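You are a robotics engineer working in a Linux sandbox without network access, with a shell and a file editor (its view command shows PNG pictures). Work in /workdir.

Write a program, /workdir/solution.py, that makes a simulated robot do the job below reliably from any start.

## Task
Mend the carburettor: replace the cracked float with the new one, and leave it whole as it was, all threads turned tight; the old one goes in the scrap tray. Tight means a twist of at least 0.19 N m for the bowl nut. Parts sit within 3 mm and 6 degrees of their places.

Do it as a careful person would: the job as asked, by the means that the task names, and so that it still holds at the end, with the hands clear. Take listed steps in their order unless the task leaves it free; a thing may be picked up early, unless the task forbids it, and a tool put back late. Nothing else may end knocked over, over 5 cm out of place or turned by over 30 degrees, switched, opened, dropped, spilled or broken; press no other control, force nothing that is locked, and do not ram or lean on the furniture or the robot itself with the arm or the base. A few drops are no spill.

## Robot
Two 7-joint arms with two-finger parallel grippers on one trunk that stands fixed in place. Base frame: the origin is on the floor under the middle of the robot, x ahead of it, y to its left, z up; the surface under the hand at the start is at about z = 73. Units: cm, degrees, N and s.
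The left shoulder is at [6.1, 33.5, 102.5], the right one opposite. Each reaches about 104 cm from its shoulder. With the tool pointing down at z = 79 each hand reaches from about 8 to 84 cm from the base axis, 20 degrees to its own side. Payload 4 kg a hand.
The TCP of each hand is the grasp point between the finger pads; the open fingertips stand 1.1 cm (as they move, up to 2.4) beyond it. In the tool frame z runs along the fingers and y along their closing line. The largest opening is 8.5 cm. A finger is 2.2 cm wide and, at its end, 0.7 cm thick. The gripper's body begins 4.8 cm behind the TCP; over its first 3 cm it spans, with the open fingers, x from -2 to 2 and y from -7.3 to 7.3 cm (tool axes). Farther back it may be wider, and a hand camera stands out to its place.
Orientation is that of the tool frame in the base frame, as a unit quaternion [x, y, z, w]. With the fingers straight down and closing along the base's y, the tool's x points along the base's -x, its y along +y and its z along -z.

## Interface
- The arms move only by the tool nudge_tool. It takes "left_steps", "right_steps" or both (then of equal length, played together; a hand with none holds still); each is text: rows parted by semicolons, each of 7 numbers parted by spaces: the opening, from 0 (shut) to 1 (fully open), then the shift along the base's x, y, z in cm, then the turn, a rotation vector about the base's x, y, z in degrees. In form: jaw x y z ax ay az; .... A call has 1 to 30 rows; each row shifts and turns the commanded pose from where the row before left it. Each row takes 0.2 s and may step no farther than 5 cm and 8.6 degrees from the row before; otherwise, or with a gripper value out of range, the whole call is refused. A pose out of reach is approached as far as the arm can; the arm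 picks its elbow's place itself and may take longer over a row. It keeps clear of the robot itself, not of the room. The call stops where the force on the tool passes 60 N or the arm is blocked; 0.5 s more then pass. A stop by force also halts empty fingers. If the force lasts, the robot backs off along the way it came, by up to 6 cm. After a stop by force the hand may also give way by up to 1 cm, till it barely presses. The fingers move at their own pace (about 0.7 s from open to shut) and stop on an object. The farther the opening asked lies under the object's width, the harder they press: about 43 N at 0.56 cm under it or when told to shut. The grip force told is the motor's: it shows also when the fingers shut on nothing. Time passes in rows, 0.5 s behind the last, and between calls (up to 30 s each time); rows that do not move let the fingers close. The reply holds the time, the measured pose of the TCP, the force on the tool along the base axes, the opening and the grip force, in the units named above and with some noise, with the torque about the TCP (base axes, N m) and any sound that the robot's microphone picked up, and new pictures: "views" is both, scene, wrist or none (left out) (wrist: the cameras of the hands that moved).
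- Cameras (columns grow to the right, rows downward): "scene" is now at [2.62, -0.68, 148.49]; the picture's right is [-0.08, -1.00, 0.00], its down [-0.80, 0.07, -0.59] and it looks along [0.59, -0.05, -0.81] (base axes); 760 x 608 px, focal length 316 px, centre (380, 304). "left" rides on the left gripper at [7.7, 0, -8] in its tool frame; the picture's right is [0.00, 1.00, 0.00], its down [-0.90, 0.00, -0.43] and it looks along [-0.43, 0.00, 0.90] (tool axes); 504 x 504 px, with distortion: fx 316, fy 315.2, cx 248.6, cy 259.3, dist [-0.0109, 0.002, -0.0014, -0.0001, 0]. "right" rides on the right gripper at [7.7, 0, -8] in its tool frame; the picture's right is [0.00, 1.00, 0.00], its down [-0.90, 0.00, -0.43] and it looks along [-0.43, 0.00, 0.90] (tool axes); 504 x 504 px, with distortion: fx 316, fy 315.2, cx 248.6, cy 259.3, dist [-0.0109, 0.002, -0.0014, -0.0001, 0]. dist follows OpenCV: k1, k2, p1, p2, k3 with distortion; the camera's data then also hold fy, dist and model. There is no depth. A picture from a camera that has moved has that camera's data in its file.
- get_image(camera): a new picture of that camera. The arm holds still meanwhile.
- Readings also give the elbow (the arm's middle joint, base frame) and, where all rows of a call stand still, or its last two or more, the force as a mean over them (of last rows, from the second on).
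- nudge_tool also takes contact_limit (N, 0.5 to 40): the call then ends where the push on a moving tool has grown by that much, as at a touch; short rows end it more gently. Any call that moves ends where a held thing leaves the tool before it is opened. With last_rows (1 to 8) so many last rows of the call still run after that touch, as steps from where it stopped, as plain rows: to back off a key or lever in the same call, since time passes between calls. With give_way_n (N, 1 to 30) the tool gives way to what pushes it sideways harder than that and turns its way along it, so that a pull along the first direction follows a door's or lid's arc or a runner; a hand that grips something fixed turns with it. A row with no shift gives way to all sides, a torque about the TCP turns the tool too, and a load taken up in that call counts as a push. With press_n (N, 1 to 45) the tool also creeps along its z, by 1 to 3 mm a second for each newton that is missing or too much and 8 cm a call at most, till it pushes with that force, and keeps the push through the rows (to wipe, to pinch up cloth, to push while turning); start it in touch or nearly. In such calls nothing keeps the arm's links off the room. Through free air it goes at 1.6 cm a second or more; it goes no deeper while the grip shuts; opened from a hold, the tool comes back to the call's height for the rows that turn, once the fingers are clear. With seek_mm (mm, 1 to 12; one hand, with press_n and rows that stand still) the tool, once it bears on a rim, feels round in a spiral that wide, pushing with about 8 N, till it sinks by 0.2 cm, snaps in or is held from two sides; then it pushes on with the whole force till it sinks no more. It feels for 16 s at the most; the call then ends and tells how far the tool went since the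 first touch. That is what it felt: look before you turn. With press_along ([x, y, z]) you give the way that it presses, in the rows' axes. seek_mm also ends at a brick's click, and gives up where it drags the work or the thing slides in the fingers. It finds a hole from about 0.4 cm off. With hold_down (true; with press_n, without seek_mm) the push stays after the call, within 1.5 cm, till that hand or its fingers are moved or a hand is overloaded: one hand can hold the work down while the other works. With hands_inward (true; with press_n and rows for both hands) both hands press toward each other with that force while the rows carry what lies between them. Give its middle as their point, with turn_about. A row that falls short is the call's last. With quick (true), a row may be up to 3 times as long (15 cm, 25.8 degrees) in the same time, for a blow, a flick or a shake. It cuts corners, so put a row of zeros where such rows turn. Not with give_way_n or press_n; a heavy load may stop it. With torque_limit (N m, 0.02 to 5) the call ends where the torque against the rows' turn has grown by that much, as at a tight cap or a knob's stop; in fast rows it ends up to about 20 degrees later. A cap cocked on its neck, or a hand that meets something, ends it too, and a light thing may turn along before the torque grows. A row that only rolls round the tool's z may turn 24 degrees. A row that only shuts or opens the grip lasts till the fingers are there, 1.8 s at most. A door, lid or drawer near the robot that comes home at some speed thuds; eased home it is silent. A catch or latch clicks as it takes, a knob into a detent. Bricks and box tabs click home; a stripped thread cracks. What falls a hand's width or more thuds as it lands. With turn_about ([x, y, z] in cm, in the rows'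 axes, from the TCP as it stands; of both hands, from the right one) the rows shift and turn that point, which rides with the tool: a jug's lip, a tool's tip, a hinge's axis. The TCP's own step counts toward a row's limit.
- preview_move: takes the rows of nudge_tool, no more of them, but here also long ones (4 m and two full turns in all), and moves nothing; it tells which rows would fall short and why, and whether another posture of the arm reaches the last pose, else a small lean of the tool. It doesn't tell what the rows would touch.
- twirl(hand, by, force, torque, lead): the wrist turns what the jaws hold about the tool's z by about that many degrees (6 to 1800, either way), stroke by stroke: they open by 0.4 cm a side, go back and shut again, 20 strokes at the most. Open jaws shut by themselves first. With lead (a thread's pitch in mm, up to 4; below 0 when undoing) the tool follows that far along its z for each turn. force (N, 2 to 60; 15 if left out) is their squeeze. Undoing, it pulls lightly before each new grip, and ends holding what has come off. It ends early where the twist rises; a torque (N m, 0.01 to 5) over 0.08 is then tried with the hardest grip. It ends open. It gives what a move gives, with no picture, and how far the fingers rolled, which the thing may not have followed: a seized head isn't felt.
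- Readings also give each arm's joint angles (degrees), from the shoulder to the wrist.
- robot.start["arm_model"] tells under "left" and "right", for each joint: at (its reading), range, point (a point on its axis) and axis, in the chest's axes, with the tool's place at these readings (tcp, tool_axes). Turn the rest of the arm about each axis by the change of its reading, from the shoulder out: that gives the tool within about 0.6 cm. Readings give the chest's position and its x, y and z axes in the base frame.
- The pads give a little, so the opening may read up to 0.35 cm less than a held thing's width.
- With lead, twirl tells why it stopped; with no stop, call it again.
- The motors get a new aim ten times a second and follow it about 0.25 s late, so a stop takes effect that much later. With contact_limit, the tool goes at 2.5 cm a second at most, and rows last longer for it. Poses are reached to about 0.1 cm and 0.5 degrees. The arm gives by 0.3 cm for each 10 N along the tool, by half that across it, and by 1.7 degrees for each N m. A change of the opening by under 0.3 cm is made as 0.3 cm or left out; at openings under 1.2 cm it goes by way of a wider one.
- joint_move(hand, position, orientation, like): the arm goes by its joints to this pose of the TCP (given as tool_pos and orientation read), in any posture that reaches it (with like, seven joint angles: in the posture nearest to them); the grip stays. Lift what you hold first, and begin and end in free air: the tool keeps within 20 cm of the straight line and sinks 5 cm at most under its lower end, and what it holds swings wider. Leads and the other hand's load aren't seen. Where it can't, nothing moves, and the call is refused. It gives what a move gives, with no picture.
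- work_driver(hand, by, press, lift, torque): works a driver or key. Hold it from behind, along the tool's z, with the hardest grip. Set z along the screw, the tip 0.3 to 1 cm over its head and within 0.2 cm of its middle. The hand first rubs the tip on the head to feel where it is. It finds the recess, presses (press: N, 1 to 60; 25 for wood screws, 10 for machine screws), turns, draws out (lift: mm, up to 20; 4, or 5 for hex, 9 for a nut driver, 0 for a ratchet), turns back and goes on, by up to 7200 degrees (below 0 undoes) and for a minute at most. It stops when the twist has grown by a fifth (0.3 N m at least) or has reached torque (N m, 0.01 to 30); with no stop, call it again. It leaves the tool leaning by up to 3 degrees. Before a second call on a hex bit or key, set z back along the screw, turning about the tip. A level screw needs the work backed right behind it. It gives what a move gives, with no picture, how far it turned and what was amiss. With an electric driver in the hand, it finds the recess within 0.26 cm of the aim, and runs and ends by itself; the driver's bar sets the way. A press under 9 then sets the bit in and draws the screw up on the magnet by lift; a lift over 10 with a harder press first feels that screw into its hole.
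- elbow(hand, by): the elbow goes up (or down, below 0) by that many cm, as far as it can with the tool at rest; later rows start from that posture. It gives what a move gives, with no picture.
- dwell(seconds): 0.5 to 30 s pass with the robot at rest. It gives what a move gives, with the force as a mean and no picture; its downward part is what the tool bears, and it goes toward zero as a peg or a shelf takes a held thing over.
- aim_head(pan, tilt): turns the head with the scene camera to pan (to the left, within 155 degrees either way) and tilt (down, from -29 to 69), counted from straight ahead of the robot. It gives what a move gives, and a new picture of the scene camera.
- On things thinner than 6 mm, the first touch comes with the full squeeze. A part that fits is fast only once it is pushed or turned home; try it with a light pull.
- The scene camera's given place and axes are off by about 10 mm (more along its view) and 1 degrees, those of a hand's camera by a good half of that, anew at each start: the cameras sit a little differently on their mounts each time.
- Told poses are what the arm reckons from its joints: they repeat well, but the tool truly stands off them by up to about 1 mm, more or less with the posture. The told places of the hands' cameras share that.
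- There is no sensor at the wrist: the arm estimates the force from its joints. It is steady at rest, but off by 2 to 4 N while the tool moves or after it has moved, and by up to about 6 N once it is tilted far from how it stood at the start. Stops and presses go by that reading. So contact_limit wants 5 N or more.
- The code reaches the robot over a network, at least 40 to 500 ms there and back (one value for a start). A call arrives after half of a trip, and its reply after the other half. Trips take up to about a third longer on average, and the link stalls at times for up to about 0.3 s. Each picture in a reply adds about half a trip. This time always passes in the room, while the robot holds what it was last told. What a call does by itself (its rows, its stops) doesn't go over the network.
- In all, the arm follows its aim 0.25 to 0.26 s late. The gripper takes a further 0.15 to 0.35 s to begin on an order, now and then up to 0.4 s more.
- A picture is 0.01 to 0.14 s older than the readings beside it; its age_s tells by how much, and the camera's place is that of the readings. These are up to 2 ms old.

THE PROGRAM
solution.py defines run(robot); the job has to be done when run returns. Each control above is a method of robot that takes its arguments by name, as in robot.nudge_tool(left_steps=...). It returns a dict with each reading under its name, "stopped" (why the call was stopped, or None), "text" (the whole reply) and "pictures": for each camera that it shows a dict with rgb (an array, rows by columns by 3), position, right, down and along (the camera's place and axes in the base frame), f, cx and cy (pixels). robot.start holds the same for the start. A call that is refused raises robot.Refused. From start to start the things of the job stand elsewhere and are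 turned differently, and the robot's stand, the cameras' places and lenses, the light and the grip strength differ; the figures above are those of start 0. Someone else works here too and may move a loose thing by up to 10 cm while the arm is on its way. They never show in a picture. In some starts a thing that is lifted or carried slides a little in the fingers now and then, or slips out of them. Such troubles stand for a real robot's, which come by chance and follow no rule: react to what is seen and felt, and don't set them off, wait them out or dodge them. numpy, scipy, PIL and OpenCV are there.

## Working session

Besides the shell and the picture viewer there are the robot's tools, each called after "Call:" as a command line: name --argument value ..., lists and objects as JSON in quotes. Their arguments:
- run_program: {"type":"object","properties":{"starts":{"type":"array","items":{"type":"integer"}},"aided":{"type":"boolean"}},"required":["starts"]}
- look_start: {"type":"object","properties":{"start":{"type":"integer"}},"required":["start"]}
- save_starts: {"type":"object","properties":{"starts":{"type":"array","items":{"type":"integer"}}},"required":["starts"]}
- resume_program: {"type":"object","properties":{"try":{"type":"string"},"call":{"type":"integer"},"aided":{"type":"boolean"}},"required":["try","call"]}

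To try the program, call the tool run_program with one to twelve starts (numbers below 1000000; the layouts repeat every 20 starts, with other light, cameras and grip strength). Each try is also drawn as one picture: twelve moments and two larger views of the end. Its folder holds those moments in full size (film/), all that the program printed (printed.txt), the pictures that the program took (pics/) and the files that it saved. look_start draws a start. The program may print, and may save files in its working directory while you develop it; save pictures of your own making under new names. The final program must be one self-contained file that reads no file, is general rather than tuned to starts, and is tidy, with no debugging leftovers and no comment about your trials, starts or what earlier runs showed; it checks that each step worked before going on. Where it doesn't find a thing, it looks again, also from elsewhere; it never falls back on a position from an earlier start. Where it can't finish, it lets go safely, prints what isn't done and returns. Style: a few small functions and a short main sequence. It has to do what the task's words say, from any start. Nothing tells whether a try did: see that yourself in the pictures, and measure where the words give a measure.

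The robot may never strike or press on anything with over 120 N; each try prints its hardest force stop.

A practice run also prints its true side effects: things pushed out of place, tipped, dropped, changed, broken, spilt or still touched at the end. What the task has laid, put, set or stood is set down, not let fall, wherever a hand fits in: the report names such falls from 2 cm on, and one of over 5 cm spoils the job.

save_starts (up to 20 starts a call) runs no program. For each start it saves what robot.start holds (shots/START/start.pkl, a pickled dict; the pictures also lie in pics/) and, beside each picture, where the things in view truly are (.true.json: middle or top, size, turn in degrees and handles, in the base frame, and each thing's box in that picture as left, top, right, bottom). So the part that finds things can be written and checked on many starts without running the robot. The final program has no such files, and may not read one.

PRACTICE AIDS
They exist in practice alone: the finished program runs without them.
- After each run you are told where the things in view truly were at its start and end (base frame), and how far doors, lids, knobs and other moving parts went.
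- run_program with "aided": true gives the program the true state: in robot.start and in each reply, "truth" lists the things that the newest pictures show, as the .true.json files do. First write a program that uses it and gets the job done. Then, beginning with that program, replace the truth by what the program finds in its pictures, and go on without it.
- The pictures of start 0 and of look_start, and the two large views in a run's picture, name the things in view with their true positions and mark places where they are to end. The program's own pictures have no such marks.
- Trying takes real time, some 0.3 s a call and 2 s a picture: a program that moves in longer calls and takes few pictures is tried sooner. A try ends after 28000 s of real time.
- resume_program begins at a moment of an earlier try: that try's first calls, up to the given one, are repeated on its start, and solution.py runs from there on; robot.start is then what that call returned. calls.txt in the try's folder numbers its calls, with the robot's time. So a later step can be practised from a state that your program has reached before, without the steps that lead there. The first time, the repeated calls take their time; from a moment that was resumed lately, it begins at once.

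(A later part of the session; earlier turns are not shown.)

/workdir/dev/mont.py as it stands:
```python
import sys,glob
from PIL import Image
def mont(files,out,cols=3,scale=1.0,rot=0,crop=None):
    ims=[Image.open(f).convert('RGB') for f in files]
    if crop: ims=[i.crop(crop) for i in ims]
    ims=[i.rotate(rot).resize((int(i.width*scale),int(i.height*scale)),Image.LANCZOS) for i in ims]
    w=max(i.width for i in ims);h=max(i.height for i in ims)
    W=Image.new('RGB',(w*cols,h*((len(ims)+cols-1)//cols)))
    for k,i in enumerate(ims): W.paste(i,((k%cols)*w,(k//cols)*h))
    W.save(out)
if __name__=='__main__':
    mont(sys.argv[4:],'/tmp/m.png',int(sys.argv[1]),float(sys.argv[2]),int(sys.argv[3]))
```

View /tmp/m.png

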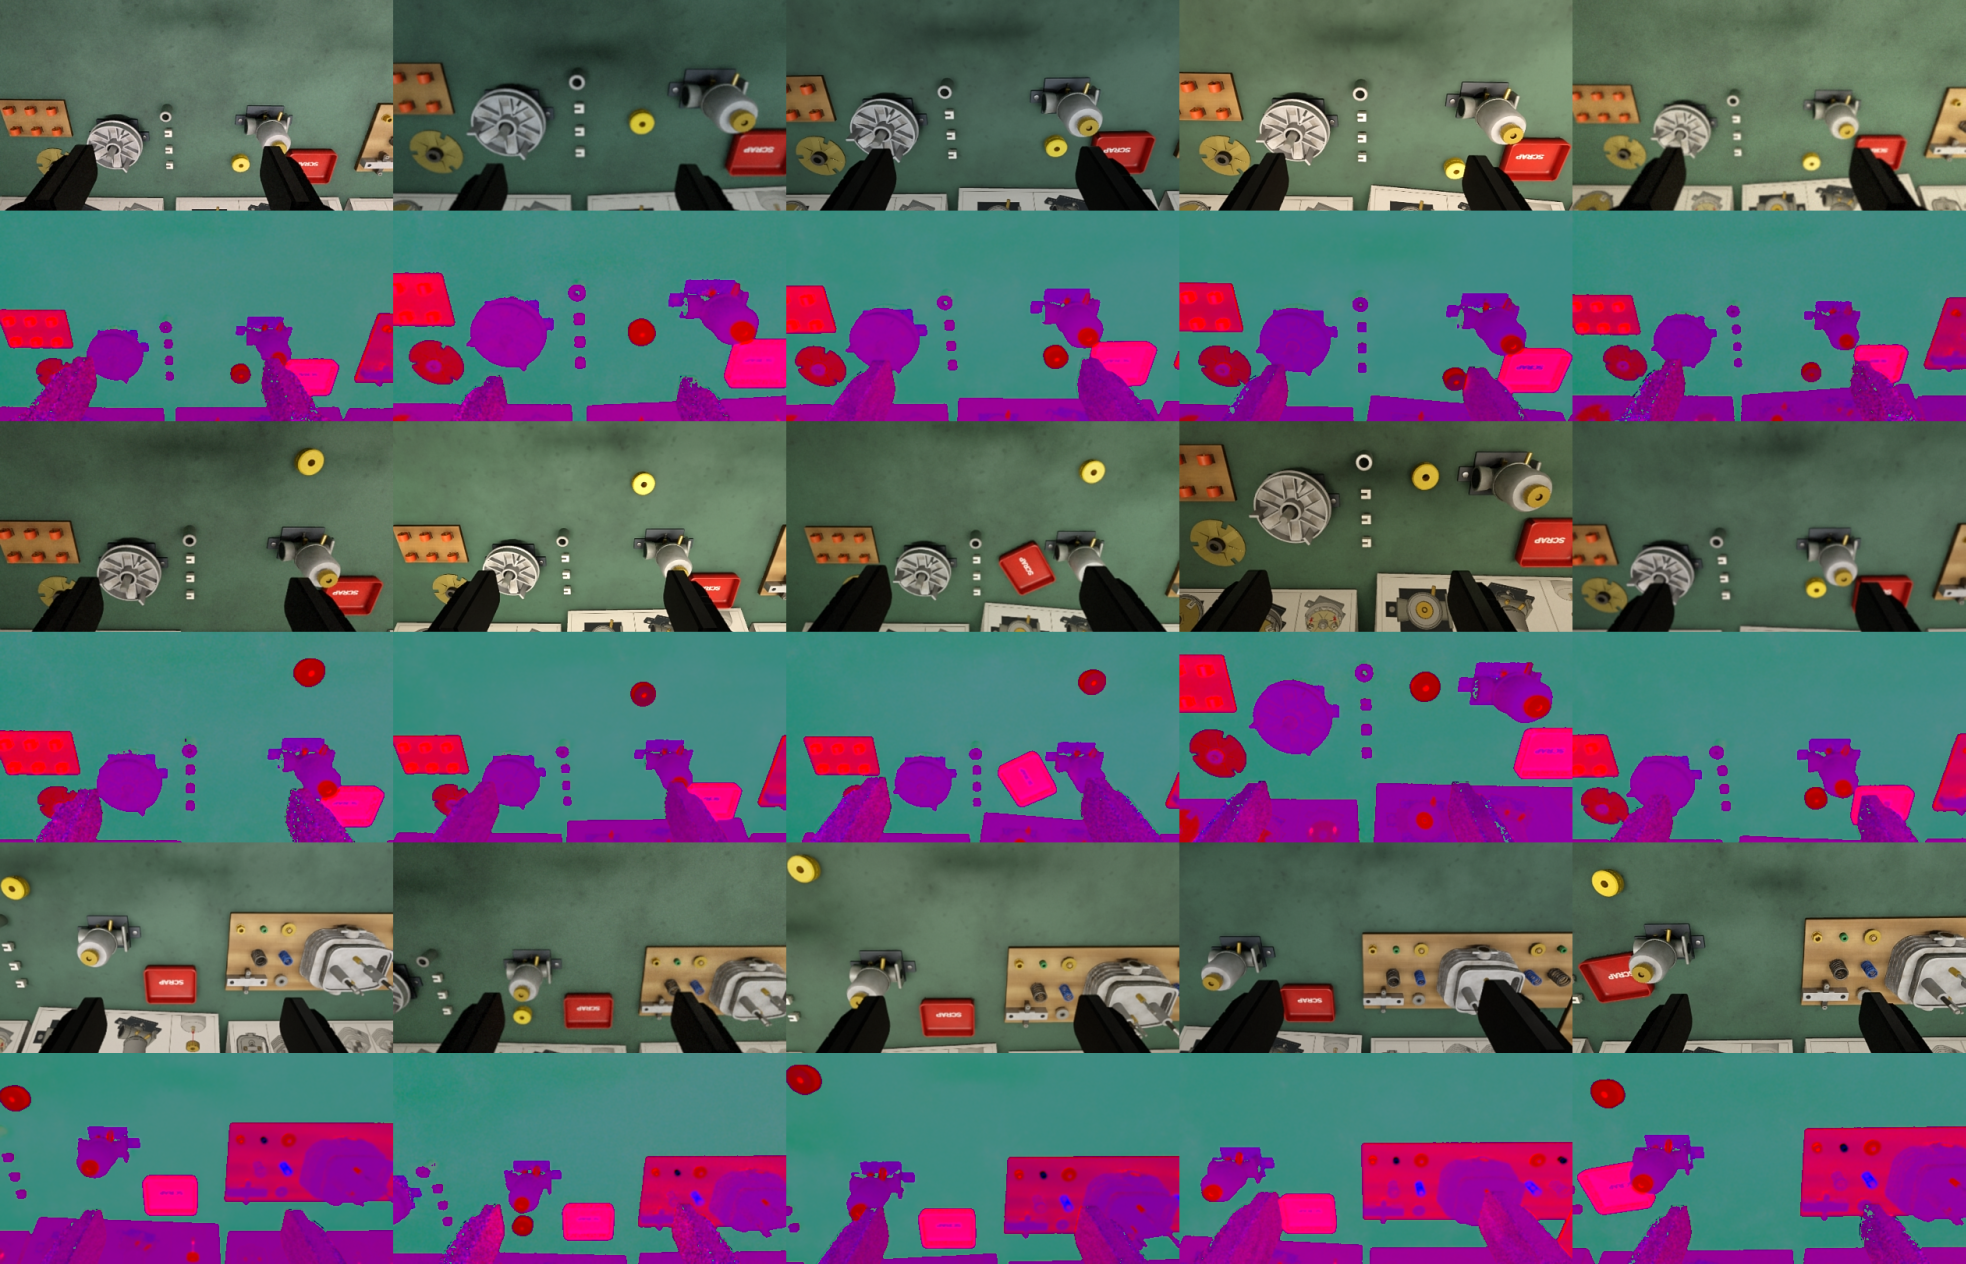

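```bash
cd /workdir; cat > dev/motion.py <<'EOF'
import cv2
import numpy as np
from scipy.optimize import least_squares
from scipy.spatial.transform import Rotation

UP = np.array([0.0, 0.0, 1.0])
WIDEST = 8.5
CAMERA = np.array([7.7, 0.0, -8.0])


class Trouble(Exception):
    pass


def attitude(yaw, lean):
    return Rotation.from_euler("ZY", [yaw, 180 - lean], degrees=True)


class Hand:
    def __init__(self, robot, side):
        self.robot, self.side = robot, side
        self.shoulder = np.array([6.1, 33.5 if side == "left" else -33.5, 102.5])
        self.pose = np.zeros(5)
        self.opening = WIDEST
        self.read(robot.start)
        self.resync()

    def read(self, reply):
        self.reply, self.stopped = reply, reply["stopped"]
        self.tcp = np.array(reply[self.side + "_tool_pos"])
        self.turn = Rotation.from_quat(reply[self.side + "_orientation"])
        self.width = reply[self.side + "_gripper_width"]
        self.force = np.array(reply[self.side + "_ft_force"])
        return reply

    def resync(self):
        x, y, z = self.turn.as_matrix().T
        yaw = np.degrees(np.arctan2(-y[0], y[1]))
        yaw += 360 * round((self.pose[3] - yaw) / 360)
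        self.pose = np.array([*self.tcp, yaw, np.degrees(np.arctan2(-x[2], -z[2]))])
        self.aim = self.turn

    def play(self, rows, **options):
        text = "; ".join(" ".join(f"{v:.4f}" for v in (self.opening / WIDEST, *row)) for row in rows)
        return self.read(self.robot.nudge_tool(**{self.side + "_steps": text}, **options))

    def move(self, pose, step=3.0, swing=8.0, **options):
        start, pose = self.pose, np.array(pose, float)
        change = pose - start
        n = int(max(np.linalg.norm(change[:3]) / step, np.hypot(*change[3:]) / swing)) + 1
        for first in range(0, n, 30):
            rows = []
            for k in range(first + 1, min(first + 30, n) + 1):
                self.pose = start + change * k / n
                turn = attitude(*self.pose[3:])
                rows.append([*change[:3] / n, *(turn * self.aim.inv()).as_rotvec(degrees=True)])
                self.aim = turn
            self.play(rows, **options)
            if self.stopped:
                self.resync()
                return False
        return True

    def jaws(self, opening):
        self.opening = min(opening, WIDEST)
        self.play(np.zeros((2, 6)))

    def bearing(self, point):
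        return np.degrees(np.arctan2(point[1] - self.shoulder[1], point[0] - self.shoulder[0]))

    def reaches(self, pose):
        wrist = pose[:3] - 31 * attitude(*pose[3:]).apply(UP)
        return np.linalg.norm(wrist - self.shoulder) < 72

    def pic(self):
        return self.read(self.robot.get_image(camera=self.side))

    def look_pose(self, eye):
        yaw = self.bearing(eye) - 180
        for lean in range(-12, -60, -6):
            pose = np.array([*(eye - attitude(yaw, lean).apply(CAMERA)), yaw, lean])
            if self.reaches(pose): break
        return pose
EOF
cat dev/motion.py > solution.py; cat >> solution.py <<'EOF'
import pickle
def run(robot):
    log=[]; T={}
    def shot(h,tag):
        r=h.pic()
        for t in r['truth']:
            if 'centre' in t: T[t['name']]=np.array(t['centre'])
        log.append(dict(tag=tag,side=h.side,pic=r['pictures'][h.side],truth=r['truth'],tcp=h.tcp,quat=h.turn.as_quat()))
        e=np.linalg.norm(h.tcp-h.pose[:3])
        if e>.25 or h.stopped: print(tag,'miss',h.pose,h.tcp)
    L,R=Hand(robot,'left'),Hand(robot,'right')
    def park(h): h.move([32,np.sign(h.shoulder[1])*45,108,h.pose[3],0])
    park(L)
    for x,y in ((38,-14),(62,-14),(62,14),(38,14)):
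        R.move(R.look_pose(np.array([x,y,105.]))); shot(R,'survey')
    jobs=[T[n] for n in ('new float','scrap tray','bowl nut')]
    h=min((L,R),key=lambda h:max(np.linalg.norm((p-h.shoulder)[:2]) for p in jobs))
    if h is L: park(R)
    c=T['bowl nut']+[.3,-.2,.7]
    for d in (-6,6):
        h.move(h.look_pose(T['new float']*[1,1,0]+[0,d,97])); shot(h,'float')
    az=h.bearing(c); js=[]
    for d in (-6,6):
        h.move(h.look_pose(c*[1,1,0]+[0,d,102])); shot(h,'nut far')
    h.move([*c[:2],90,az-270,0])
    for a in (-270,-180,-90,0):
        h.move([*c[:2],86.2,az+a,0]); shot(h,'nut near'); js.append(h.reply[h.side+'_joint angles'][-1])
    for a in (0,-180):
        h.move([*c[:2],95,az+a,0]); shot(h,'nut mid')
    h.jaws(0); h.move([*c[:2]+[.9,0],87.7,az-180,0]); h.move([*c[:2]+[.9,0],85.5,az-180,0],step=.1,contact_limit=6)
    print(h.side,js,'top',h.tcp[2]-2.4)
    h.move([*c[:2],95,az-180,0]); h.jaws(8.5)
    h.move([*c[:2]-[3,0],92,-30,0]); h.move([*c[:2]-[3,0],85,-30,58]); shot(h,'side')
    pickle.dump(log,open('log.pkl','wb'))
EOF
```

```text
(no output)
```

Call:
run_program --starts '[1,8,10,18]' --aided true

```text
start 1: the program crashed; ended at 8 s after 3 calls; force stops 0; side effects: none; picture: runs/013_start1/film.png
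truly, at the start (base frame, cm): new float middle [64.8, -5.3, 74.0], turned 72.0 degrees; float bowl middle [59.2, 5.0, 80.7], turned -90.0 degrees; bowl nut middle [59.2, 5.0, 83.6], turned -90.0 degrees; scrap tray top [71.2, 17.0, 73.4], turned -90.0 degrees; variator boss middle [56.7, -16.0, 74.9], turned -90.0 degrees; plate slide middle [62.2, -15.8, 73.8], turned -90.0 degrees; plate slide middle [66.7, -15.8, 73.8], turned -90.0 degrees; flange nut middle [57.9, 31.0, 74.8], turned -90.0 degrees; plate slide middle [71.2, -15.8, 73.8], turned -90.0 degrees; stem seal middle [57.9, 35.5, 74.8], turned -90.0 degrees; outer valve spring middle [63.6, 35.0, 75.9], turned -90.0 degrees; spring seat middle [57.9, 40.3, 75.2], turned -90.0 degrees; inner valve spring middle [63.6, 40.3, 75.9], turned -90.0 degrees; rocker carrier middle [69.5, 33.2, 75.1], turned -90.0 degrees; roller weight middle [56.7, -40.0, 74.7], turned -90.0 degrees; scrap tray middle [71.2, 17.0, 74.2], turned -90.0 degrees
truly, at the end (base frame, cm): new float middle [64.8, -5.3, 74.0], turned 72.0 degrees; float bowl middle [59.2, 5.0, 80.7], turned -90.0 degrees; bowl nut middle [59.2, 5.0, 83.6], turned -90.0 degrees; scrap tray top [71.2, 17.0, 73.4], turned -90.0 degrees; variator boss middle [56.7, -16.0, 74.9], turned -90.0 degrees; plate slide middle [62.2, -15.8, 73.8], turned -90.0 degrees; plate slide middle [66.7, -15.8, 73.8], turned -90.0 degrees; spring seat middle [57.9, 40.3, 75.2], turned -90.0 degrees; stem seal middle [57.9, 35.5, 74.8], turned -90.0 degrees; plate slide middle [71.2, -15.8, 73.8], turned -90.0 degrees; roller holder middle [59.2, -44.5, 73.5], turned -90.0 degrees; flange nut middle [57.9, 31.0, 74.8], turned -90.0 degrees; roller weight middle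 [56.7, -49.0, 74.7], turned -90.0 degrees
Traceback (most recent call last):
  File "solution.py", line 98, in run
    R.move(R.look_pose(np.array([x,y,105.]))); shot(R,'survey')
                                               ~~~~^^^^^^^^^^^^
  File "solution.py", line 88, in shot
    r=h.pic()
  File "solution.py", line 76, in pic
    return self.read(self.robot.get_image(camera=self.side))
           ~~~~~~~~~^^^^^^^^^^^^^^^^^^^^^^^^^^^^^^^^^^^^^^^^
  File "solution.py", line 30, in read
    self.tcp = np.array(reply[self.side + "_tool_pos"])
                        ~~~~~^^^^^^^^^^^^^^^^^^^^^^^^^
KeyError: 'right_tool_pos'

start 8: the program crashed; ended at 8 s after 3 calls; force stops 0; side effects: none; picture: runs/013_start8/film.png
truly, at the start (base frame, cm): new float middle [54.3, -6.7, 74.0], turned 131.0 degrees; float bowl middle [54.2, 5.0, 80.7], turned -90.0 degrees; bowl nut middle [54.2, 5.0, 83.6], turned -90.0 degrees; scrap tray top [66.2, 17.0, 73.4], turned -90.0 degrees; variator boss middle [51.7, -16.0, 74.9], turned -90.0 degrees; flange nut middle [52.9, 31.0, 74.8], turned -90.0 degrees; plate slide middle [57.2, -15.9, 73.8], turned -90.0 degrees; stem seal middle [52.9, 35.5, 74.8], turned -90.0 degrees; outer valve spring middle [58.6, 35.0, 75.9], turned -90.0 degrees; plate slide middle [61.7, -15.9, 73.8], turned -90.0 degrees; spring seat middle [52.9, 40.3, 75.2], turned -90.0 degrees; plate slide middle [66.2, -15.9, 73.8], turned -90.0 degrees; inner valve spring middle [58.6, 40.3, 75.9], turned -90.0 degrees; rocker carrier middle [64.5, 33.2, 75.1], turned -90.0 degrees; scrap tray middle [66.2, 17.0, 74.2], turned -90.0 degrees; spring retainer middle [64.7, 40.7, 74.8], turned -90.0 degrees
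truly, at the end (base frame, cm): new float middle [54.3, -6.7, 74.0], turned 131.0 degrees; float bowl middle [54.2, 5.0, 80.7], turned -90.0 degrees; bowl nut middle [54.2, 5.0, 83.6], turned -90.0 degrees; scrap tray top [66.2, 17.0, 73.4], turned -90.0 degrees; variator boss middle [51.7, -16.0, 74.9], turned -90.0 degrees; plate slide middle [57.2, -15.9, 73.8], turned -90.0 degrees; plate slide middle [61.7, -15.9, 73.8], turned -90.0 degrees; spring seat middle [52.9, 40.3, 75.2], turned -90.0 degrees; roller weight middle [51.7, -44.5, 74.7], turned -90.0 degrees; plate slide middle [66.2, -15.9, 73.8], turned -90.0 degrees; stem seal middle [52.9, 35.5, 74.8], turned -90.0 degrees; roller holder middle [54.2, -44.5, 73.5], turned -90.0 degrees; lapped cylinder head middle [59.1, 51.6, 80.6], turned -90.0 degrees; flange nut middle [52.9, 31.0, 74.8], turned -90.0 degrees; inner valve spring middle [58.6, 40.3, 75.9], turned -90.0 degrees; roller weight middle [51.7, -49.0, 74.7], turned -90.0 degrees
Traceback (most recent call last):
  File "solution.py", line 98, in run
    R.move(R.look_pose(np.array([x,y,105.]))); shot(R,'survey')
                                               ~~~~^^^^^^^^^^^^
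  File "solution.py", line 88, in shot
    r=h.pic()
  File "solution.py", line 76, in pic
    return self.read(self.robot.get_image(camera=self.side))
           ~~~~~~~~~^^^^^^^^^^^^^^^^^^^^^^^^^^^^^^^^^^^^^^^^
  File "solution.py", line 30, in read
    self.tcp = np.array(reply[self.side + "_tool_pos"])
                        ~~~~~^^^^^^^^^^^^^^^^^^^^^^^^^
KeyError: 'right_tool_pos'

start 10: the program crashed; ended at 8 s after 3 calls; force stops 0; side effects: none; picture: runs/013_start10/film.png
truly, at the start (base frame, cm): new float middle [78.0, 2.6, 74.0], turned 159.0 degrees; float bowl middle [64.2, 5.0, 80.7], turned -90.0 degrees; bowl nut middle [64.2, 5.0, 83.6], turned -90.0 degrees; scrap tray top [76.2, 17.0, 73.4], turned -90.0 degrees; flange nut middle [62.9, 31.0, 74.8], turned -90.0 degrees; stem seal middle [62.9, 35.5, 74.8], turned -90.0 degrees; spring seat middle [62.9, 40.3, 75.2], turned -90.0 degrees; outer valve spring middle [68.6, 35.0, 75.9], turned -90.0 degrees; inner valve spring middle [68.6, 40.3, 75.9], turned -90.0 degrees; rocker carrier middle [74.5, 33.2, 75.1], turned -90.0 degrees; variator boss middle [61.7, -16.0, 74.9], turned -90.0 degrees; scrap tray middle [76.2, 17.0, 74.2], turned -90.0 degrees; spring retainer middle [74.7, 40.7, 74.8], turned -90.0 degrees; lapped cylinder head middle [69.1, 51.6, 80.6], turned -90.0 degrees; plate slide middle [67.2, -15.9, 73.8], turned -90.0 degrees
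truly, at the end (base frame, cm): new float middle [78.0, 2.6, 74.0], turned 159.0 degrees; float bowl middle [64.2, 5.0, 80.7], turned -90.0 degrees; bowl nut middle [64.2, 5.0, 83.6], turned -90.0 degrees; scrap tray top [76.2, 17.0, 73.4], turned -90.0 degrees; variator boss middle [61.7, -16.0, 74.9], turned -90.0 degrees; plate slide middle [67.2, -15.9, 73.8], turned -90.0 degrees; plate slide middle [71.7, -15.9, 73.8], turned -90.0 degrees
Traceback (most recent call last):
  File "solution.py", line 98, in run
    R.move(R.look_pose(np.array([x,y,105.]))); shot(R,'survey')
                                               ~~~~^^^^^^^^^^^^
  File "solution.py", line 88, in shot
    r=h.pic()
  File "solution.py", line 76, in pic
    return self.read(self.robot.get_image(camera=self.side))
           ~~~~~~~~~^^^^^^^^^^^^^^^^^^^^^^^^^^^^^^^^^^^^^^^^
  File "solution.py", line 30, in read
    self.tcp = np.array(reply[self.side + "_tool_pos"])
                        ~~~~~^^^^^^^^^^^^^^^^^^^^^^^^^
KeyError: 'right_tool_pos'

start 18: the program crashed; ended at 8 s after 3 calls; force stops 0; side effects: none; picture: runs/013_start18/film.png
truly, at the start (base frame, cm): new float middle [73.5, -13.9, 74.0], turned -145.0 degrees; float bowl middle [59.2, -10.0, 80.7], turned -90.0 degrees; bowl nut middle [59.2, -10.0, 83.6], turned -90.0 degrees; scrap tray top [71.2, 2.0, 73.4], turned -90.0 degrees; flange nut middle [57.9, 16.0, 74.8], turned -90.0 degrees; stem seal middle [57.9, 20.5, 74.8], turned -90.0 degrees; spring seat middle [57.9, 25.3, 75.2], turned -90.0 degrees; outer valve spring middle [63.6, 20.0, 75.9], turned -90.0 degrees; inner valve spring middle [63.6, 25.3, 75.9], turned -90.0 degrees; variator boss middle [56.7, -31.0,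 74.9], turned -90.0 degrees; rocker carrier middle [69.5, 18.2, 75.1], turned -90.0 degrees; lapped cylinder head middle [64.1, 36.6, 80.6], turned -90.0 degrees; plate slide middle [62.2, -30.9, 73.8], turned -90.0 degrees; spring retainer middle [69.7, 25.7, 74.8], turned -90.0 degrees
truly, at the end (base frame, cm): new float middle [73.5, -13.9, 74.0], turned -145.0 degrees; float bowl middle [59.2, -10.0, 80.7], turned -90.0 degrees; bowl nut middle [59.2, -10.0, 83.6], turned -90.0 degrees; scrap tray top [71.2, 2.0, 73.4], turned -90.0 degrees; variator boss middle [56.7, -31.0, 74.9], turned -90.0 degrees; spring seat middle [57.9, 47.7, 75.2], turned -90.0 degrees
Traceback (most recent call last):
  File "solution.py", line 98, in run
    R.move(R.look_pose(np.array([x,y,105.]))); shot(R,'survey')
                                               ~~~~^^^^^^^^^^^^
  File "solution.py", line 88, in shot
    r=h.pic()
  File "solution.py", line 76, in pic
    return self.read(self.robot.get_image(camera=self.side))
           ~~~~~~~~~^^^^^^^^^^^^^^^^^^^^^^^^^^^^^^^^^^^^^^^^
  File "solution.py", line 30, in read
    self.tcp = np.array(reply[self.side + "_tool_pos"])
                        ~~~~~^^^^^^^^^^^^^^^^^^^^^^^^^
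KeyError: 'right_tool_pos'
```

```bash
cd /workdir; ls runs | tail -4; ls $(ls -d runs/* | tail -1); python3 dev/mont.py 5 0.8 0 $(ls runs/*_start10/pics/*.png | tail -15)
```

```text
013_start1
013_start10
013_start18
013_start8
calls.txt
film
film.png
pics
printed.txt
solution.py
```

View /tmp/m.png

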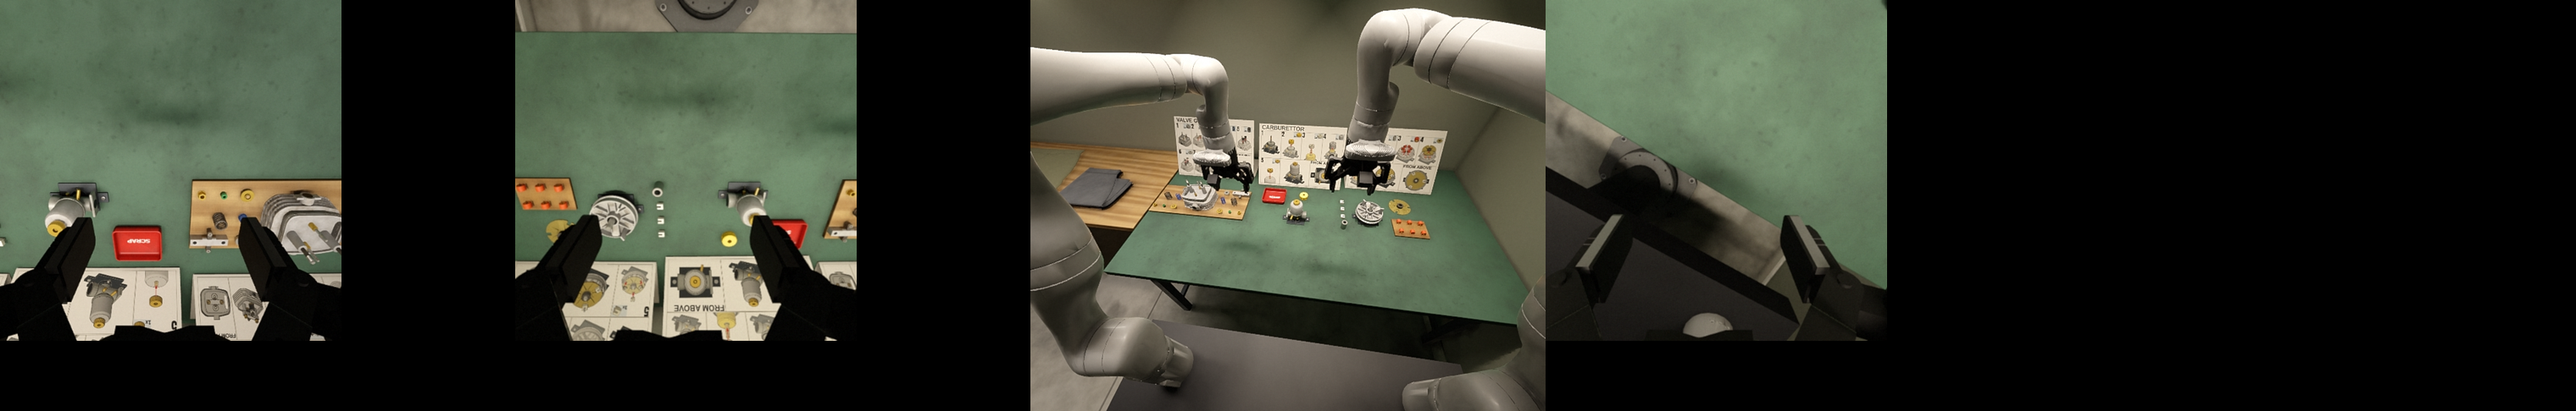

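```bash
cd /workdir; sed -i 's/return self.read(self.robot.get_image(camera=self.side))/return self.robot.get_image(camera=self.side)/' solution.py dev/motion.py; sed -i 's/((38,-14),(62,-14),(62,14),(38,14))/((44,-14),(66,-14),(66,14),(44,14))/' solution.py
```

```text
(no output)
```

Call:
run_program --starts '[1,10,18]' --aided true

```text
start 1: the program ran to its end; ended at 70 s after 39 calls; force stops 0; side effects: none; picture: runs/014_start1/film.png
truly, at the start (base frame, cm): new float middle [64.8, -5.3, 74.0], turned 72.0 degrees; float bowl middle [59.2, 5.0, 80.7], turned -90.0 degrees; bowl nut middle [59.2, 5.0, 83.6], turned -90.0 degrees; scrap tray top [71.2, 17.0, 73.4], turned -90.0 degrees; variator boss middle [56.7, -16.0, 74.9], turned -90.0 degrees; plate slide middle [62.2, -15.8, 73.8], turned -90.0 degrees; plate slide middle [66.7, -15.8, 73.8], turned -90.0 degrees; flange nut middle [57.9, 31.0, 74.8], turned -90.0 degrees; plate slide middle [71.2, -15.8, 73.8], turned -90.0 degrees; stem seal middle [57.9, 35.5, 74.8], turned -90.0 degrees; outer valve spring middle [63.6, 35.0, 75.9], turned -90.0 degrees; spring seat middle [57.9, 40.3, 75.2], turned -90.0 degrees; inner valve spring middle [63.6, 40.3, 75.9], turned -90.0 degrees; rocker carrier middle [69.5, 33.2, 75.1], turned -90.0 degrees; roller weight middle [56.7, -40.0, 74.7], turned -90.0 degrees; scrap tray middle [71.2, 17.0, 74.2], turned -90.0 degrees
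truly, at the end (base frame, cm): new float middle [64.8, -5.3, 74.0], turned 72.0 degrees; float bowl middle [59.2, 5.0, 80.7], turned -90.0 degrees; bowl nut middle [59.2, 5.0, 83.6], turned -90.0 degrees; scrap tray top [71.2, 17.0, 73.4], turned -90.0 degrees; flange nut middle [57.9, 31.0, 74.8], turned -90.0 degrees; stem seal middle [57.9, 35.5, 74.8], turned -90.0 degrees; spring seat middle [57.9, 40.3, 75.2], turned -90.0 degrees; outer valve spring middle [63.6, 35.0, 75.9], turned -90.0 degrees; inner valve spring middle [63.6, 40.3, 75.9], turned -90.0 degrees; roller weight middle [56.7, -44.5, 74.7], turned -90.0 degrees; roller weight middle [56.7, -49.0, 74.7], turned -90.0 degrees; roller weight middle [56.7, -40.0, 74.7], turned -90.0 degrees; roller holder middle [59.2, -44.5, 73.5], turned -90.0 degrees; lapped cylinder head middle [64.0, 51.6, 80.6], turned -90.0 degrees; roller weight middle [61.7, -44.5, 74.7], turned -90.0 degrees; roller weight middle [61.7, -49.0, 74.7], turned -90.0 degrees
float miss [  60.13497479   -7.73964004   87.57389917 -217.35097225  -12.        ] [ 42.18  25.54 100.41]
float miss [  59.67707163    3.56255623   87.57389917 -209.19529835  -12.        ] [ 41.92  27.35 100.34]
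nut far miss [  54.5792204     1.99758524   92.57389917 -213.01632417  -12.        ] [ 36.84  25.82 105.43]
nut far miss [  54.09927252   13.09581487   92.57389917 -203.03003587  -12.        ] [ 36.58  31.44 105.33]
nut near miss [  59.5           4.8          86.2        -298.25594844    0.        ] [ 36.48  31.24 101.41]
nut near miss [  59.5           4.8          86.2        -208.25594844    0.        ] [ 36.54  31.27 101.48]
nut near miss [  59.5           4.8          86.2        -118.25594844    0.        ] [ 36.53  31.27 101.42]
nut near miss [ 59.5          4.8         86.2        -28.25594844   0.        ] [ 36.5   31.27 101.45]
nut mid miss [ 59.5          4.8         95.         -28.25594844   0.        ] [ 36.47  31.25 110.23]
nut mid miss [  59.5           4.8          95.         -208.25594844    0.        ] [ 36.51  31.26 110.26]
left [173.3, 109.5, 49.3, -18.6] top 98.28999999999999
side miss [ 56.5   4.8  85.  -30.   58. ] [ 33.53  31.28 102.1 ]

start 10: the program ran to its end; ended at 65 s after 39 calls; force stops 0; side effects: none; picture: runs/014_start10/film.png
truly, at the start (base frame, cm): new float middle [78.0, 2.6, 74.0], turned 159.0 degrees; float bowl middle [64.2, 5.0, 80.7], turned -90.0 degrees; bowl nut middle [64.2, 5.0, 83.6], turned -90.0 degrees; scrap tray top [76.2, 17.0, 73.4], turned -90.0 degrees; flange nut middle [62.9, 31.0, 74.8], turned -90.0 degrees; stem seal middle [62.9, 35.5, 74.8], turned -90.0 degrees; spring seat middle [62.9, 40.3, 75.2], turned -90.0 degrees; outer valve spring middle [68.6, 35.0, 75.9], turned -90.0 degrees; inner valve spring middle [68.6, 40.3, 75.9], turned -90.0 degrees; rocker carrier middle [74.5, 33.2, 75.1], turned -90.0 degrees; variator boss middle [61.7, -16.0,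 74.9], turned -90.0 degrees; scrap tray middle [76.2, 17.0, 74.2], turned -90.0 degrees; spring retainer middle [74.7, 40.7, 74.8], turned -90.0 degrees; lapped cylinder head middle [69.1, 51.6, 80.6], turned -90.0 degrees; plate slide middle [67.2, -15.9, 73.8], turned -90.0 degrees
truly, at the end (base frame, cm): new float middle [78.0, 2.6, 74.0], turned 159.0 degrees; float bowl middle [64.2, 5.0, 80.7], turned -90.0 degrees; bowl nut middle [64.2, 5.0, 83.6], turned -90.0 degrees; scrap tray top [76.2, 17.0, 73.4], turned -90.0 degrees; stem seal middle [62.9, 35.5, 74.8], turned -90.0 degrees; flange nut middle [62.9, 31.0, 74.8], turned -90.0 degrees; spring seat middle [62.9, 40.3, 75.2], turned -90.0 degrees; roller weight middle [61.7, -44.5, 74.7], turned -90.0 degrees; roller weight middle [61.7, -49.0, 74.7], turned -90.0 degrees; roller weight middle [61.7, -40.0, 74.7], turned -90.0 degrees
float miss [  72.7789888    -0.72051025   87.57389917 -207.16747492  -12.        ] [ 45.23  30.07 101.24]
float miss [  72.45467823   10.52042437   87.57389917 -199.10170253  -12.        ] [ 45.08  31.78 101.17]
nut far miss [  59.45493979    1.7976642    92.57389917 -210.71785341  -12.        ] [ 32.    23.   106.16]
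nut far miss [  59.03023224   12.92609123   92.57389917 -201.24103591  -12.        ] [ 31.58  34.19 106.15]
nut near miss [  64.5           4.8          86.2        -296.17127195    0.        ] [ 32.26  33.08 101.89]
nut near miss [  64.5           4.8          86.2        -206.17127195    0.        ] [ 32.22  32.97 101.96]
nut near miss [  64.5           4.8          86.2        -116.17127195    0.        ] [ 32.25  33.02 101.95]
nut near miss [ 64.5          4.8         86.2        -26.17127195   0.        ] [ 32.25  33.   101.93]
nut mid miss [ 64.5          4.8         95.         -26.17127195   0.        ] [ 32.19  33.1  110.74]
nut mid miss [  64.5           4.8          95.         -206.17127195    0.        ] [ 32.28  33.04 110.78]
left [173.6, 114.1, 58.2, -20.4] top 98.72
side miss [ 61.5   4.8  85.  -30.   58. ] [ 29.32  33.01 102.65]

start 18: the program ran to its end; ended at 60 s after 38 calls; force stops 0; side effects: none; picture: runs/014_start18/film.png
truly, at the start (base frame, cm): new float middle [73.5, -13.9, 74.0], turned -145.0 degrees; float bowl middle [59.2, -10.0, 80.7], turned -90.0 degrees; bowl nut middle [59.2, -10.0, 83.6], turned -90.0 degrees; scrap tray top [71.2, 2.0, 73.4], turned -90.0 degrees; flange nut middle [57.9, 16.0, 74.8], turned -90.0 degrees; stem seal middle [57.9, 20.5, 74.8], turned -90.0 degrees; spring seat middle [57.9, 25.3, 75.2], turned -90.0 degrees; outer valve spring middle [63.6, 20.0, 75.9], turned -90.0 degrees; inner valve spring middle [63.6, 25.3, 75.9], turned -90.0 degrees; variator boss middle [56.7, -31.0, 74.9], turned -90.0 degrees; rocker carrier middle [69.5, 18.2, 75.1], turned -90.0 degrees; lapped cylinder head middle [64.1, 36.6, 80.6], turned -90.0 degrees; plate slide middle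 [62.2, -30.9, 73.8], turned -90.0 degrees; spring retainer middle [69.7, 25.7, 74.8], turned -90.0 degrees
truly, at the end (base frame, cm): float bowl middle [59.2, -10.0, 80.7], turned -90.0 degrees; bowl nut middle [59.2, -10.0, 83.6], turned -90.0 degrees; scrap tray top [71.2, 2.0, 73.4], turned -90.0 degrees; scrap tray middle [71.2, 2.0, 74.2], turned -90.0 degrees; variator boss middle [56.7, -31.0, 74.9], turned -90.0 degrees; plate slide middle [62.2, -30.9, 73.8], turned -90.0 degrees; plate slide middle [66.7, -30.9, 73.8], turned -90.0 degrees; plate slide middle [71.2, -30.9, 73.8], turned -90.0 degrees; flange nut middle [57.9, 16.0, 74.8], turned -90.0 degrees; outer valve spring middle [63.6, 20.0, 75.9], turned -90.0 degrees; stem seal middle [57.9, 20.5, 74.8], turned -90.0 degrees; rocker carrier middle [69.5, 18.2, 75.1], turned -90.0 degrees; leaflet middle [89.8, -8.3, 86.3], turned -94.0 degrees; spring seat middle [57.9, 25.3, 75.2], turned -90.0 degrees; inner valve spring middle [63.6, 25.3, 75.9], turned -90.0 degrees; spring retainer middle [69.7, 25.7, 74.8], turned -90.0 degrees
right [-93.4, -15.5, 63.5, 146.5] top 84.25999999999999
```

```bash
cd /workdir; d=$(ls -d runs/*_start10 | tail -1); ls $d; python3 dev/mont.py 5 0.8 0 $(ls $d/pics/*.png | tail -15)
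```

```text
calls.txt
film
film.png
log.pkl
pics
printed.txt
solution.py
```

View /tmp/m.png

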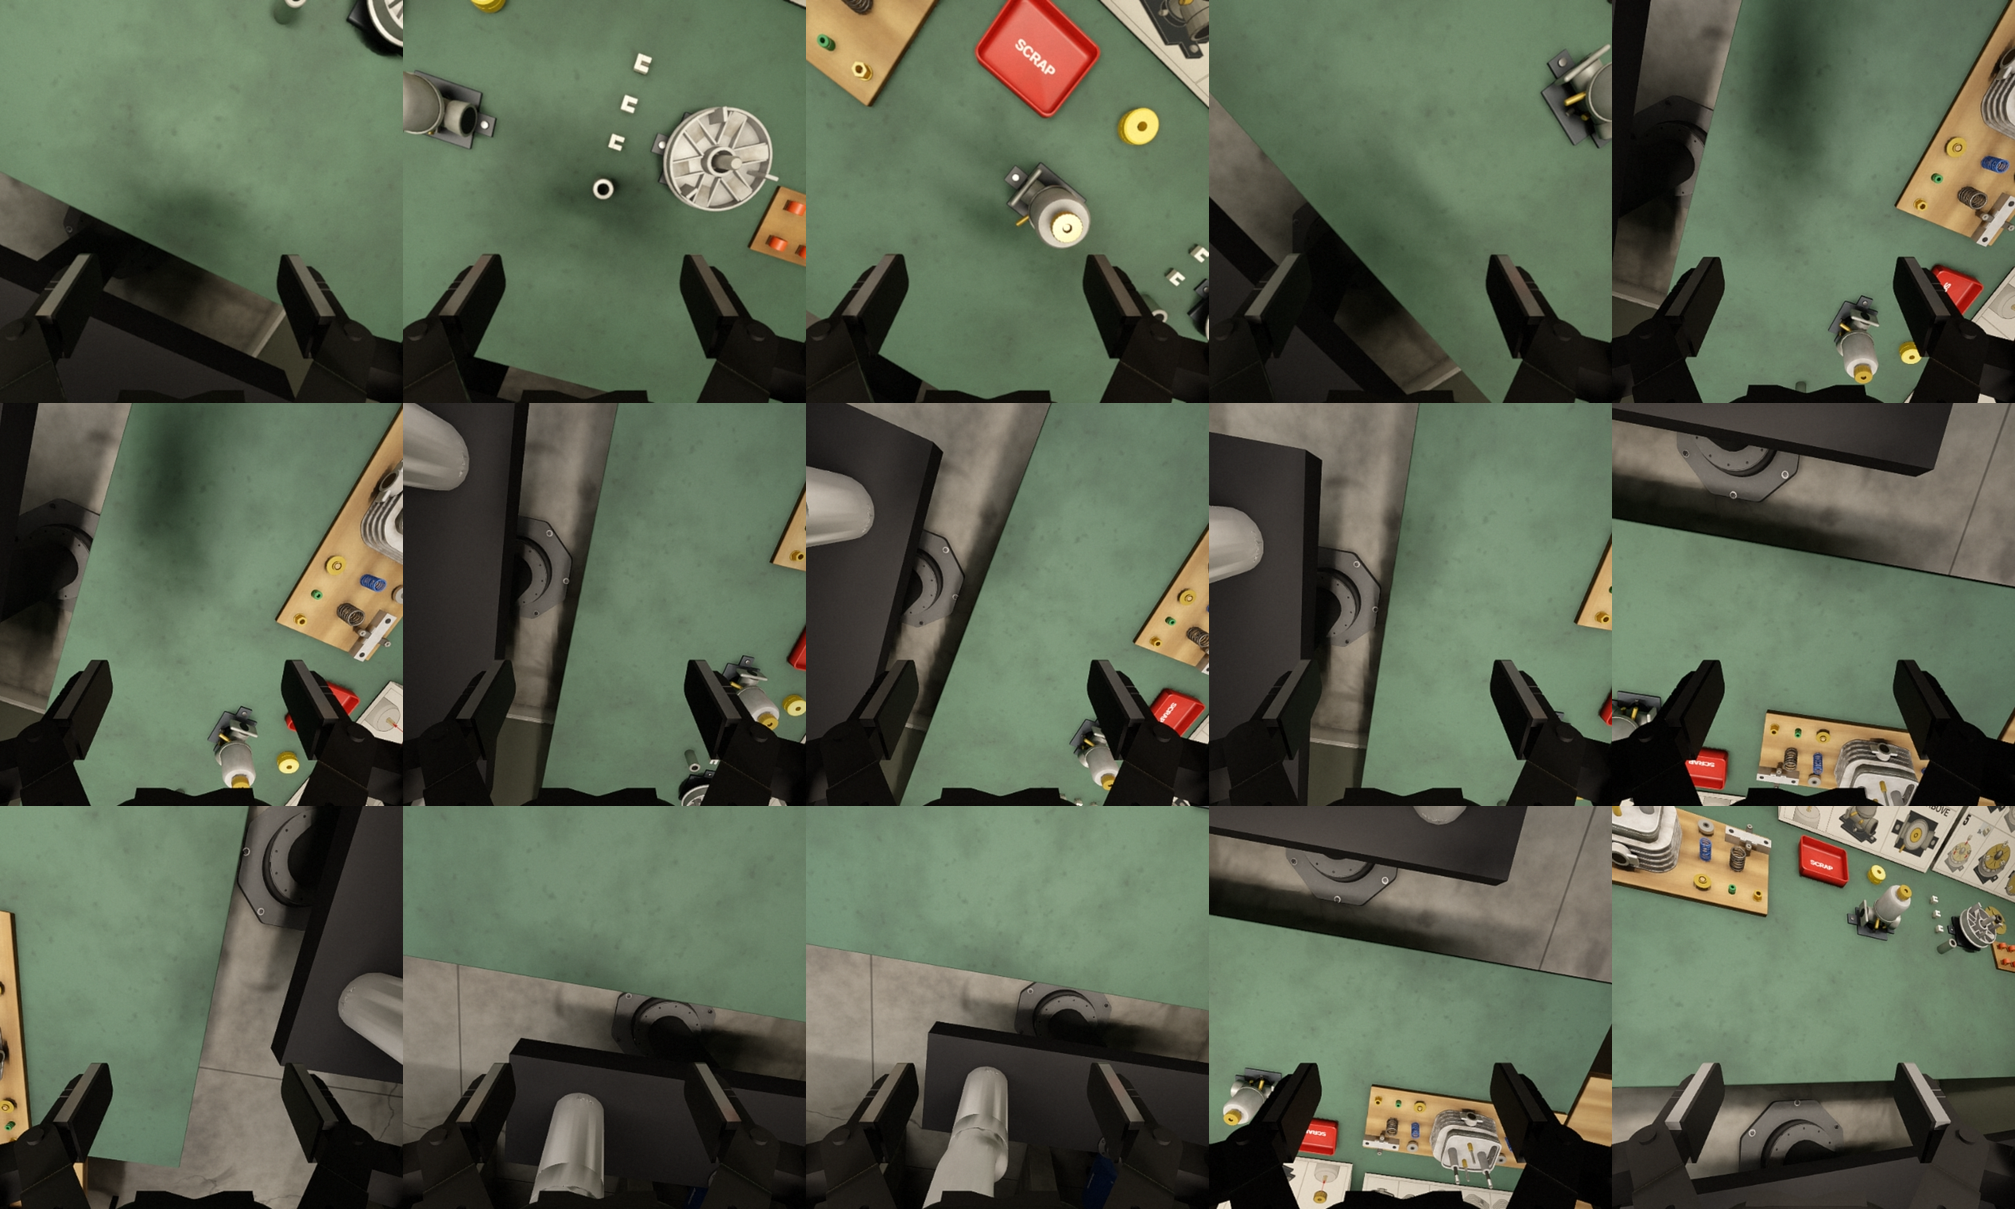

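```bash
cd /workdir; python3 - <<'EOF'
import re
for f in ('solution.py','dev/motion.py'):
    s=open(f).read()
    s=s.replace('''        self.shoulder = np.array([6.1, 33.5 if side == "left" else -33.5, 102.5])''','''        self.sign = 1 if side == "left" else -1
        self.shoulder = np.array([6.1, 33.5 * self.sign, 102.5])''')
    s=s.replace("self.bearing(eye) - 180","self.bearing(eye) + 180 * self.sign")
    s=s.replace("az-270","az+270*h.sign").replace("az+a,","az-a*h.sign,").replace("az-180","az+180*h.sign").replace(",-30,0]",",30*h.sign,0]").replace(",-30,58]",",30*h.sign,58]")
    open(f,'w').write(s)
EOF
```

```text
(no output)
```

Call:
run_program --starts '[1,10,8]' --aided true

```text
start 1: the program ran to its end; ended at 72 s after 39 calls; force stops 0; side effects: none; picture: runs/015_start1/film.png
truly, at the start (base frame, cm): new float middle [64.8, -5.3, 74.0], turned 72.0 degrees; float bowl middle [59.2, 5.0, 80.7], turned -90.0 degrees; bowl nut middle [59.2, 5.0, 83.6], turned -90.0 degrees; scrap tray top [71.2, 17.0, 73.4], turned -90.0 degrees; variator boss middle [56.7, -16.0, 74.9], turned -90.0 degrees; plate slide middle [62.2, -15.8, 73.8], turned -90.0 degrees; plate slide middle [66.7, -15.8, 73.8], turned -90.0 degrees; flange nut middle [57.9, 31.0, 74.8], turned -90.0 degrees; plate slide middle [71.2, -15.8, 73.8], turned -90.0 degrees; stem seal middle [57.9, 35.5, 74.8], turned -90.0 degrees; outer valve spring middle [63.6, 35.0, 75.9], turned -90.0 degrees; spring seat middle [57.9, 40.3, 75.2], turned -90.0 degrees; inner valve spring middle [63.6, 40.3, 75.9], turned -90.0 degrees; rocker carrier middle [69.5, 33.2, 75.1], turned -90.0 degrees; roller weight middle [56.7, -40.0, 74.7], turned -90.0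 degrees; scrap tray middle [71.2, 17.0, 74.2], turned -90.0 degrees
truly, at the end (base frame, cm): new float middle [64.8, -5.3, 74.0], turned 72.0 degrees; float bowl middle [59.2, 5.0, 80.7], turned -90.0 degrees; bowl nut middle [59.2, 5.0, 83.6], turned -90.0 degrees; scrap tray top [71.2, 17.0, 73.4], turned -90.0 degrees; scrap tray middle [71.2, 17.0, 74.2], turned -90.0 degrees; plate slide middle [66.7, -15.8, 73.8], turned -90.0 degrees; plate slide middle [71.2, -15.8, 73.8], turned -90.0 degrees; flange nut middle [57.9, 31.0, 74.8], turned -90.0 degrees; outer valve spring middle [63.6, 35.0, 75.9], turned -90.0 degrees; rocker carrier middle [69.5, 33.2, 75.1], turned -90.0 degrees; leaflet middle [90.9, 7.1, 86.3], turned -86.0 degrees; inner valve spring middle [63.6, 40.3, 75.9], turned -90.0 degrees; spring retainer middle [69.7, 40.7, 74.8], turned -90.0 degrees; roller weight middle [56.7, -44.5, 74.7], turned -90.0 degrees; roller weight middle [56.7, -49.0, 74.7], turned -90.0 degrees; roller weight middle [56.7, -40.0, 74.7], turned -90.0 degrees
left [-88.1, -8.8, 70.9, 153.0] top 84.35

start 10: the program ran to its end; ended at 66 s after 39 calls; force stops 0; side effects: none; picture: runs/015_start10/film.png
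truly, at the start (base frame, cm): new float middle [78.0, 2.6, 74.0], turned 159.0 degrees; float bowl middle [64.2, 5.0, 80.7], turned -90.0 degrees; bowl nut middle [64.2, 5.0, 83.6], turned -90.0 degrees; scrap tray top [76.2, 17.0, 73.4], turned -90.0 degrees; flange nut middle [62.9, 31.0, 74.8], turned -90.0 degrees; stem seal middle [62.9, 35.5, 74.8], turned -90.0 degrees; spring seat middle [62.9, 40.3, 75.2], turned -90.0 degrees; outer valve spring middle [68.6, 35.0, 75.9], turned -90.0 degrees; inner valve spring middle [68.6, 40.3, 75.9], turned -90.0 degrees; rocker carrier middle [74.5, 33.2, 75.1], turned -90.0 degrees; variator boss middle [61.7, -16.0, 74.9], turned -90.0 degrees; scrap tray middle [76.2, 17.0, 74.2], turned -90.0 degrees; spring retainer middle [74.7, 40.7, 74.8], turned -90.0 degrees; lapped cylinder head middle [69.1, 51.6, 80.6], turned -90.0 degrees; plate slide middle [67.2, -15.9, 73.8], turned -90.0 degrees
truly, at the end (base frame, cm): new float middle [78.0, 2.6, 74.0], turned 159.0 degrees; float bowl middle [64.2, 5.0, 80.7], turned -90.0 degrees; bowl nut middle [64.2, 5.0, 83.6], turned -90.0 degrees; scrap tray middle [76.2, 17.0, 74.2], turned -90.0 degrees; plate slide middle [71.7, -15.9, 73.8], turned -90.0 degrees; flange nut middle [62.9, 31.0, 74.8], turned -90.0 degrees; outer valve spring middle [68.6, 35.0, 75.9], turned -90.0 degrees; leaflet middle [94.8, 6.0, 86.3], turned -89.0 degrees; rocker carrier middle [74.5, 33.2, 75.1], turned -90.0 degrees; inner valve spring middle [68.6, 40.3, 75.9], turned -90.0 degrees; spring retainer middle [74.7, 40.7, 74.8], turned -90.0 degrees; roller weight middle [61.7, -44.5, 74.7], turned -90.0 degrees; roller weight middle [61.7, -49.0, 74.7], turned -90.0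 degrees; roller weight middle [61.7, -40.0, 74.7], turned -90.0 degrees
left [-89.3, -7.7, 76.1, 160.0] top 84.25999999999999

start 8: the program ran to its end; ended at 69 s after 39 calls; force stops 0; side effects: none; picture: runs/015_start8/film.png
truly, at the start (base frame, cm): new float middle [54.3, -6.7, 74.0], turned 131.0 degrees; float bowl middle [54.2, 5.0, 80.7], turned -90.0 degrees; bowl nut middle [54.2, 5.0, 83.6], turned -90.0 degrees; scrap tray top [66.2, 17.0, 73.4], turned -90.0 degrees; variator boss middle [51.7, -16.0, 74.9], turned -90.0 degrees; flange nut middle [52.9, 31.0, 74.8], turned -90.0 degrees; plate slide middle [57.2, -15.9, 73.8], turned -90.0 degrees; stem seal middle [52.9, 35.5, 74.8], turned -90.0 degrees; outer valve spring middle [58.6, 35.0, 75.9], turned -90.0 degrees; plate slide middle [61.7, -15.9, 73.8], turned -90.0 degrees; spring seat middle [52.9, 40.3, 75.2], turned -90.0 degrees; plate slide middle [66.2, -15.9, 73.8], turned -90.0 degrees; inner valve spring middle [58.6, 40.3, 75.9], turned -90.0 degrees; rocker carrier middle [64.5, 33.2, 75.1], turned -90.0 degrees; scrap tray middle [66.2, 17.0, 74.2], turned -90.0 degrees; spring retainer middle [64.7, 40.7, 74.8], turned -90.0 degrees
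truly, at the end (base frame, cm): float bowl middle [54.2, 5.0, 80.7], turned -90.0 degrees; bowl nut middle [54.2, 5.0, 83.6], turned -90.0 degrees; scrap tray top [66.2, 17.0, 73.4], turned -90.0 degrees; scrap tray middle [66.2, 17.0, 74.2], turned -90.0 degrees; plate slide middle [57.2, -15.9, 73.8], turned -90.0 degrees; plate slide middle [61.7, -15.9, 73.8], turned -90.0 degrees; plate slide middle [66.2, -15.9, 73.8], turned -90.0 degrees; flange nut middle [52.9, 31.0, 74.8], turned -90.0 degrees; leaflet middle [83.6, 6.8, 86.3], turned -92.0 degrees; outer valve spring middle [58.6, 35.0, 75.9], turned -90.0 degrees; rocker carrier middle [64.5, 33.2, 75.1], turned -90.0 degrees; inner valve spring middle [58.6, 40.3, 75.9], turned -90.0 degrees; roller weight middle [51.7, -44.5, 74.7], turned -90.0 degrees; roller weight middle [51.7, -49.0, 74.7], turned -90.0 degrees; roller weight middle [51.7, -40.0, 74.7], turned -90.0 degrees; spring retainer middle [64.7, 40.7, 74.8], turned -90.0 degrees
left [-88.6, -11.2, 66.3, 146.3] top 84.27
```

```bash
cd /workdir; d=$(ls -d runs/*_start1 | tail -1); python3 dev/mont.py 5 0.8 0 $(ls $d/pics/*.png | tail -15)
```

```text
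(no output)
```

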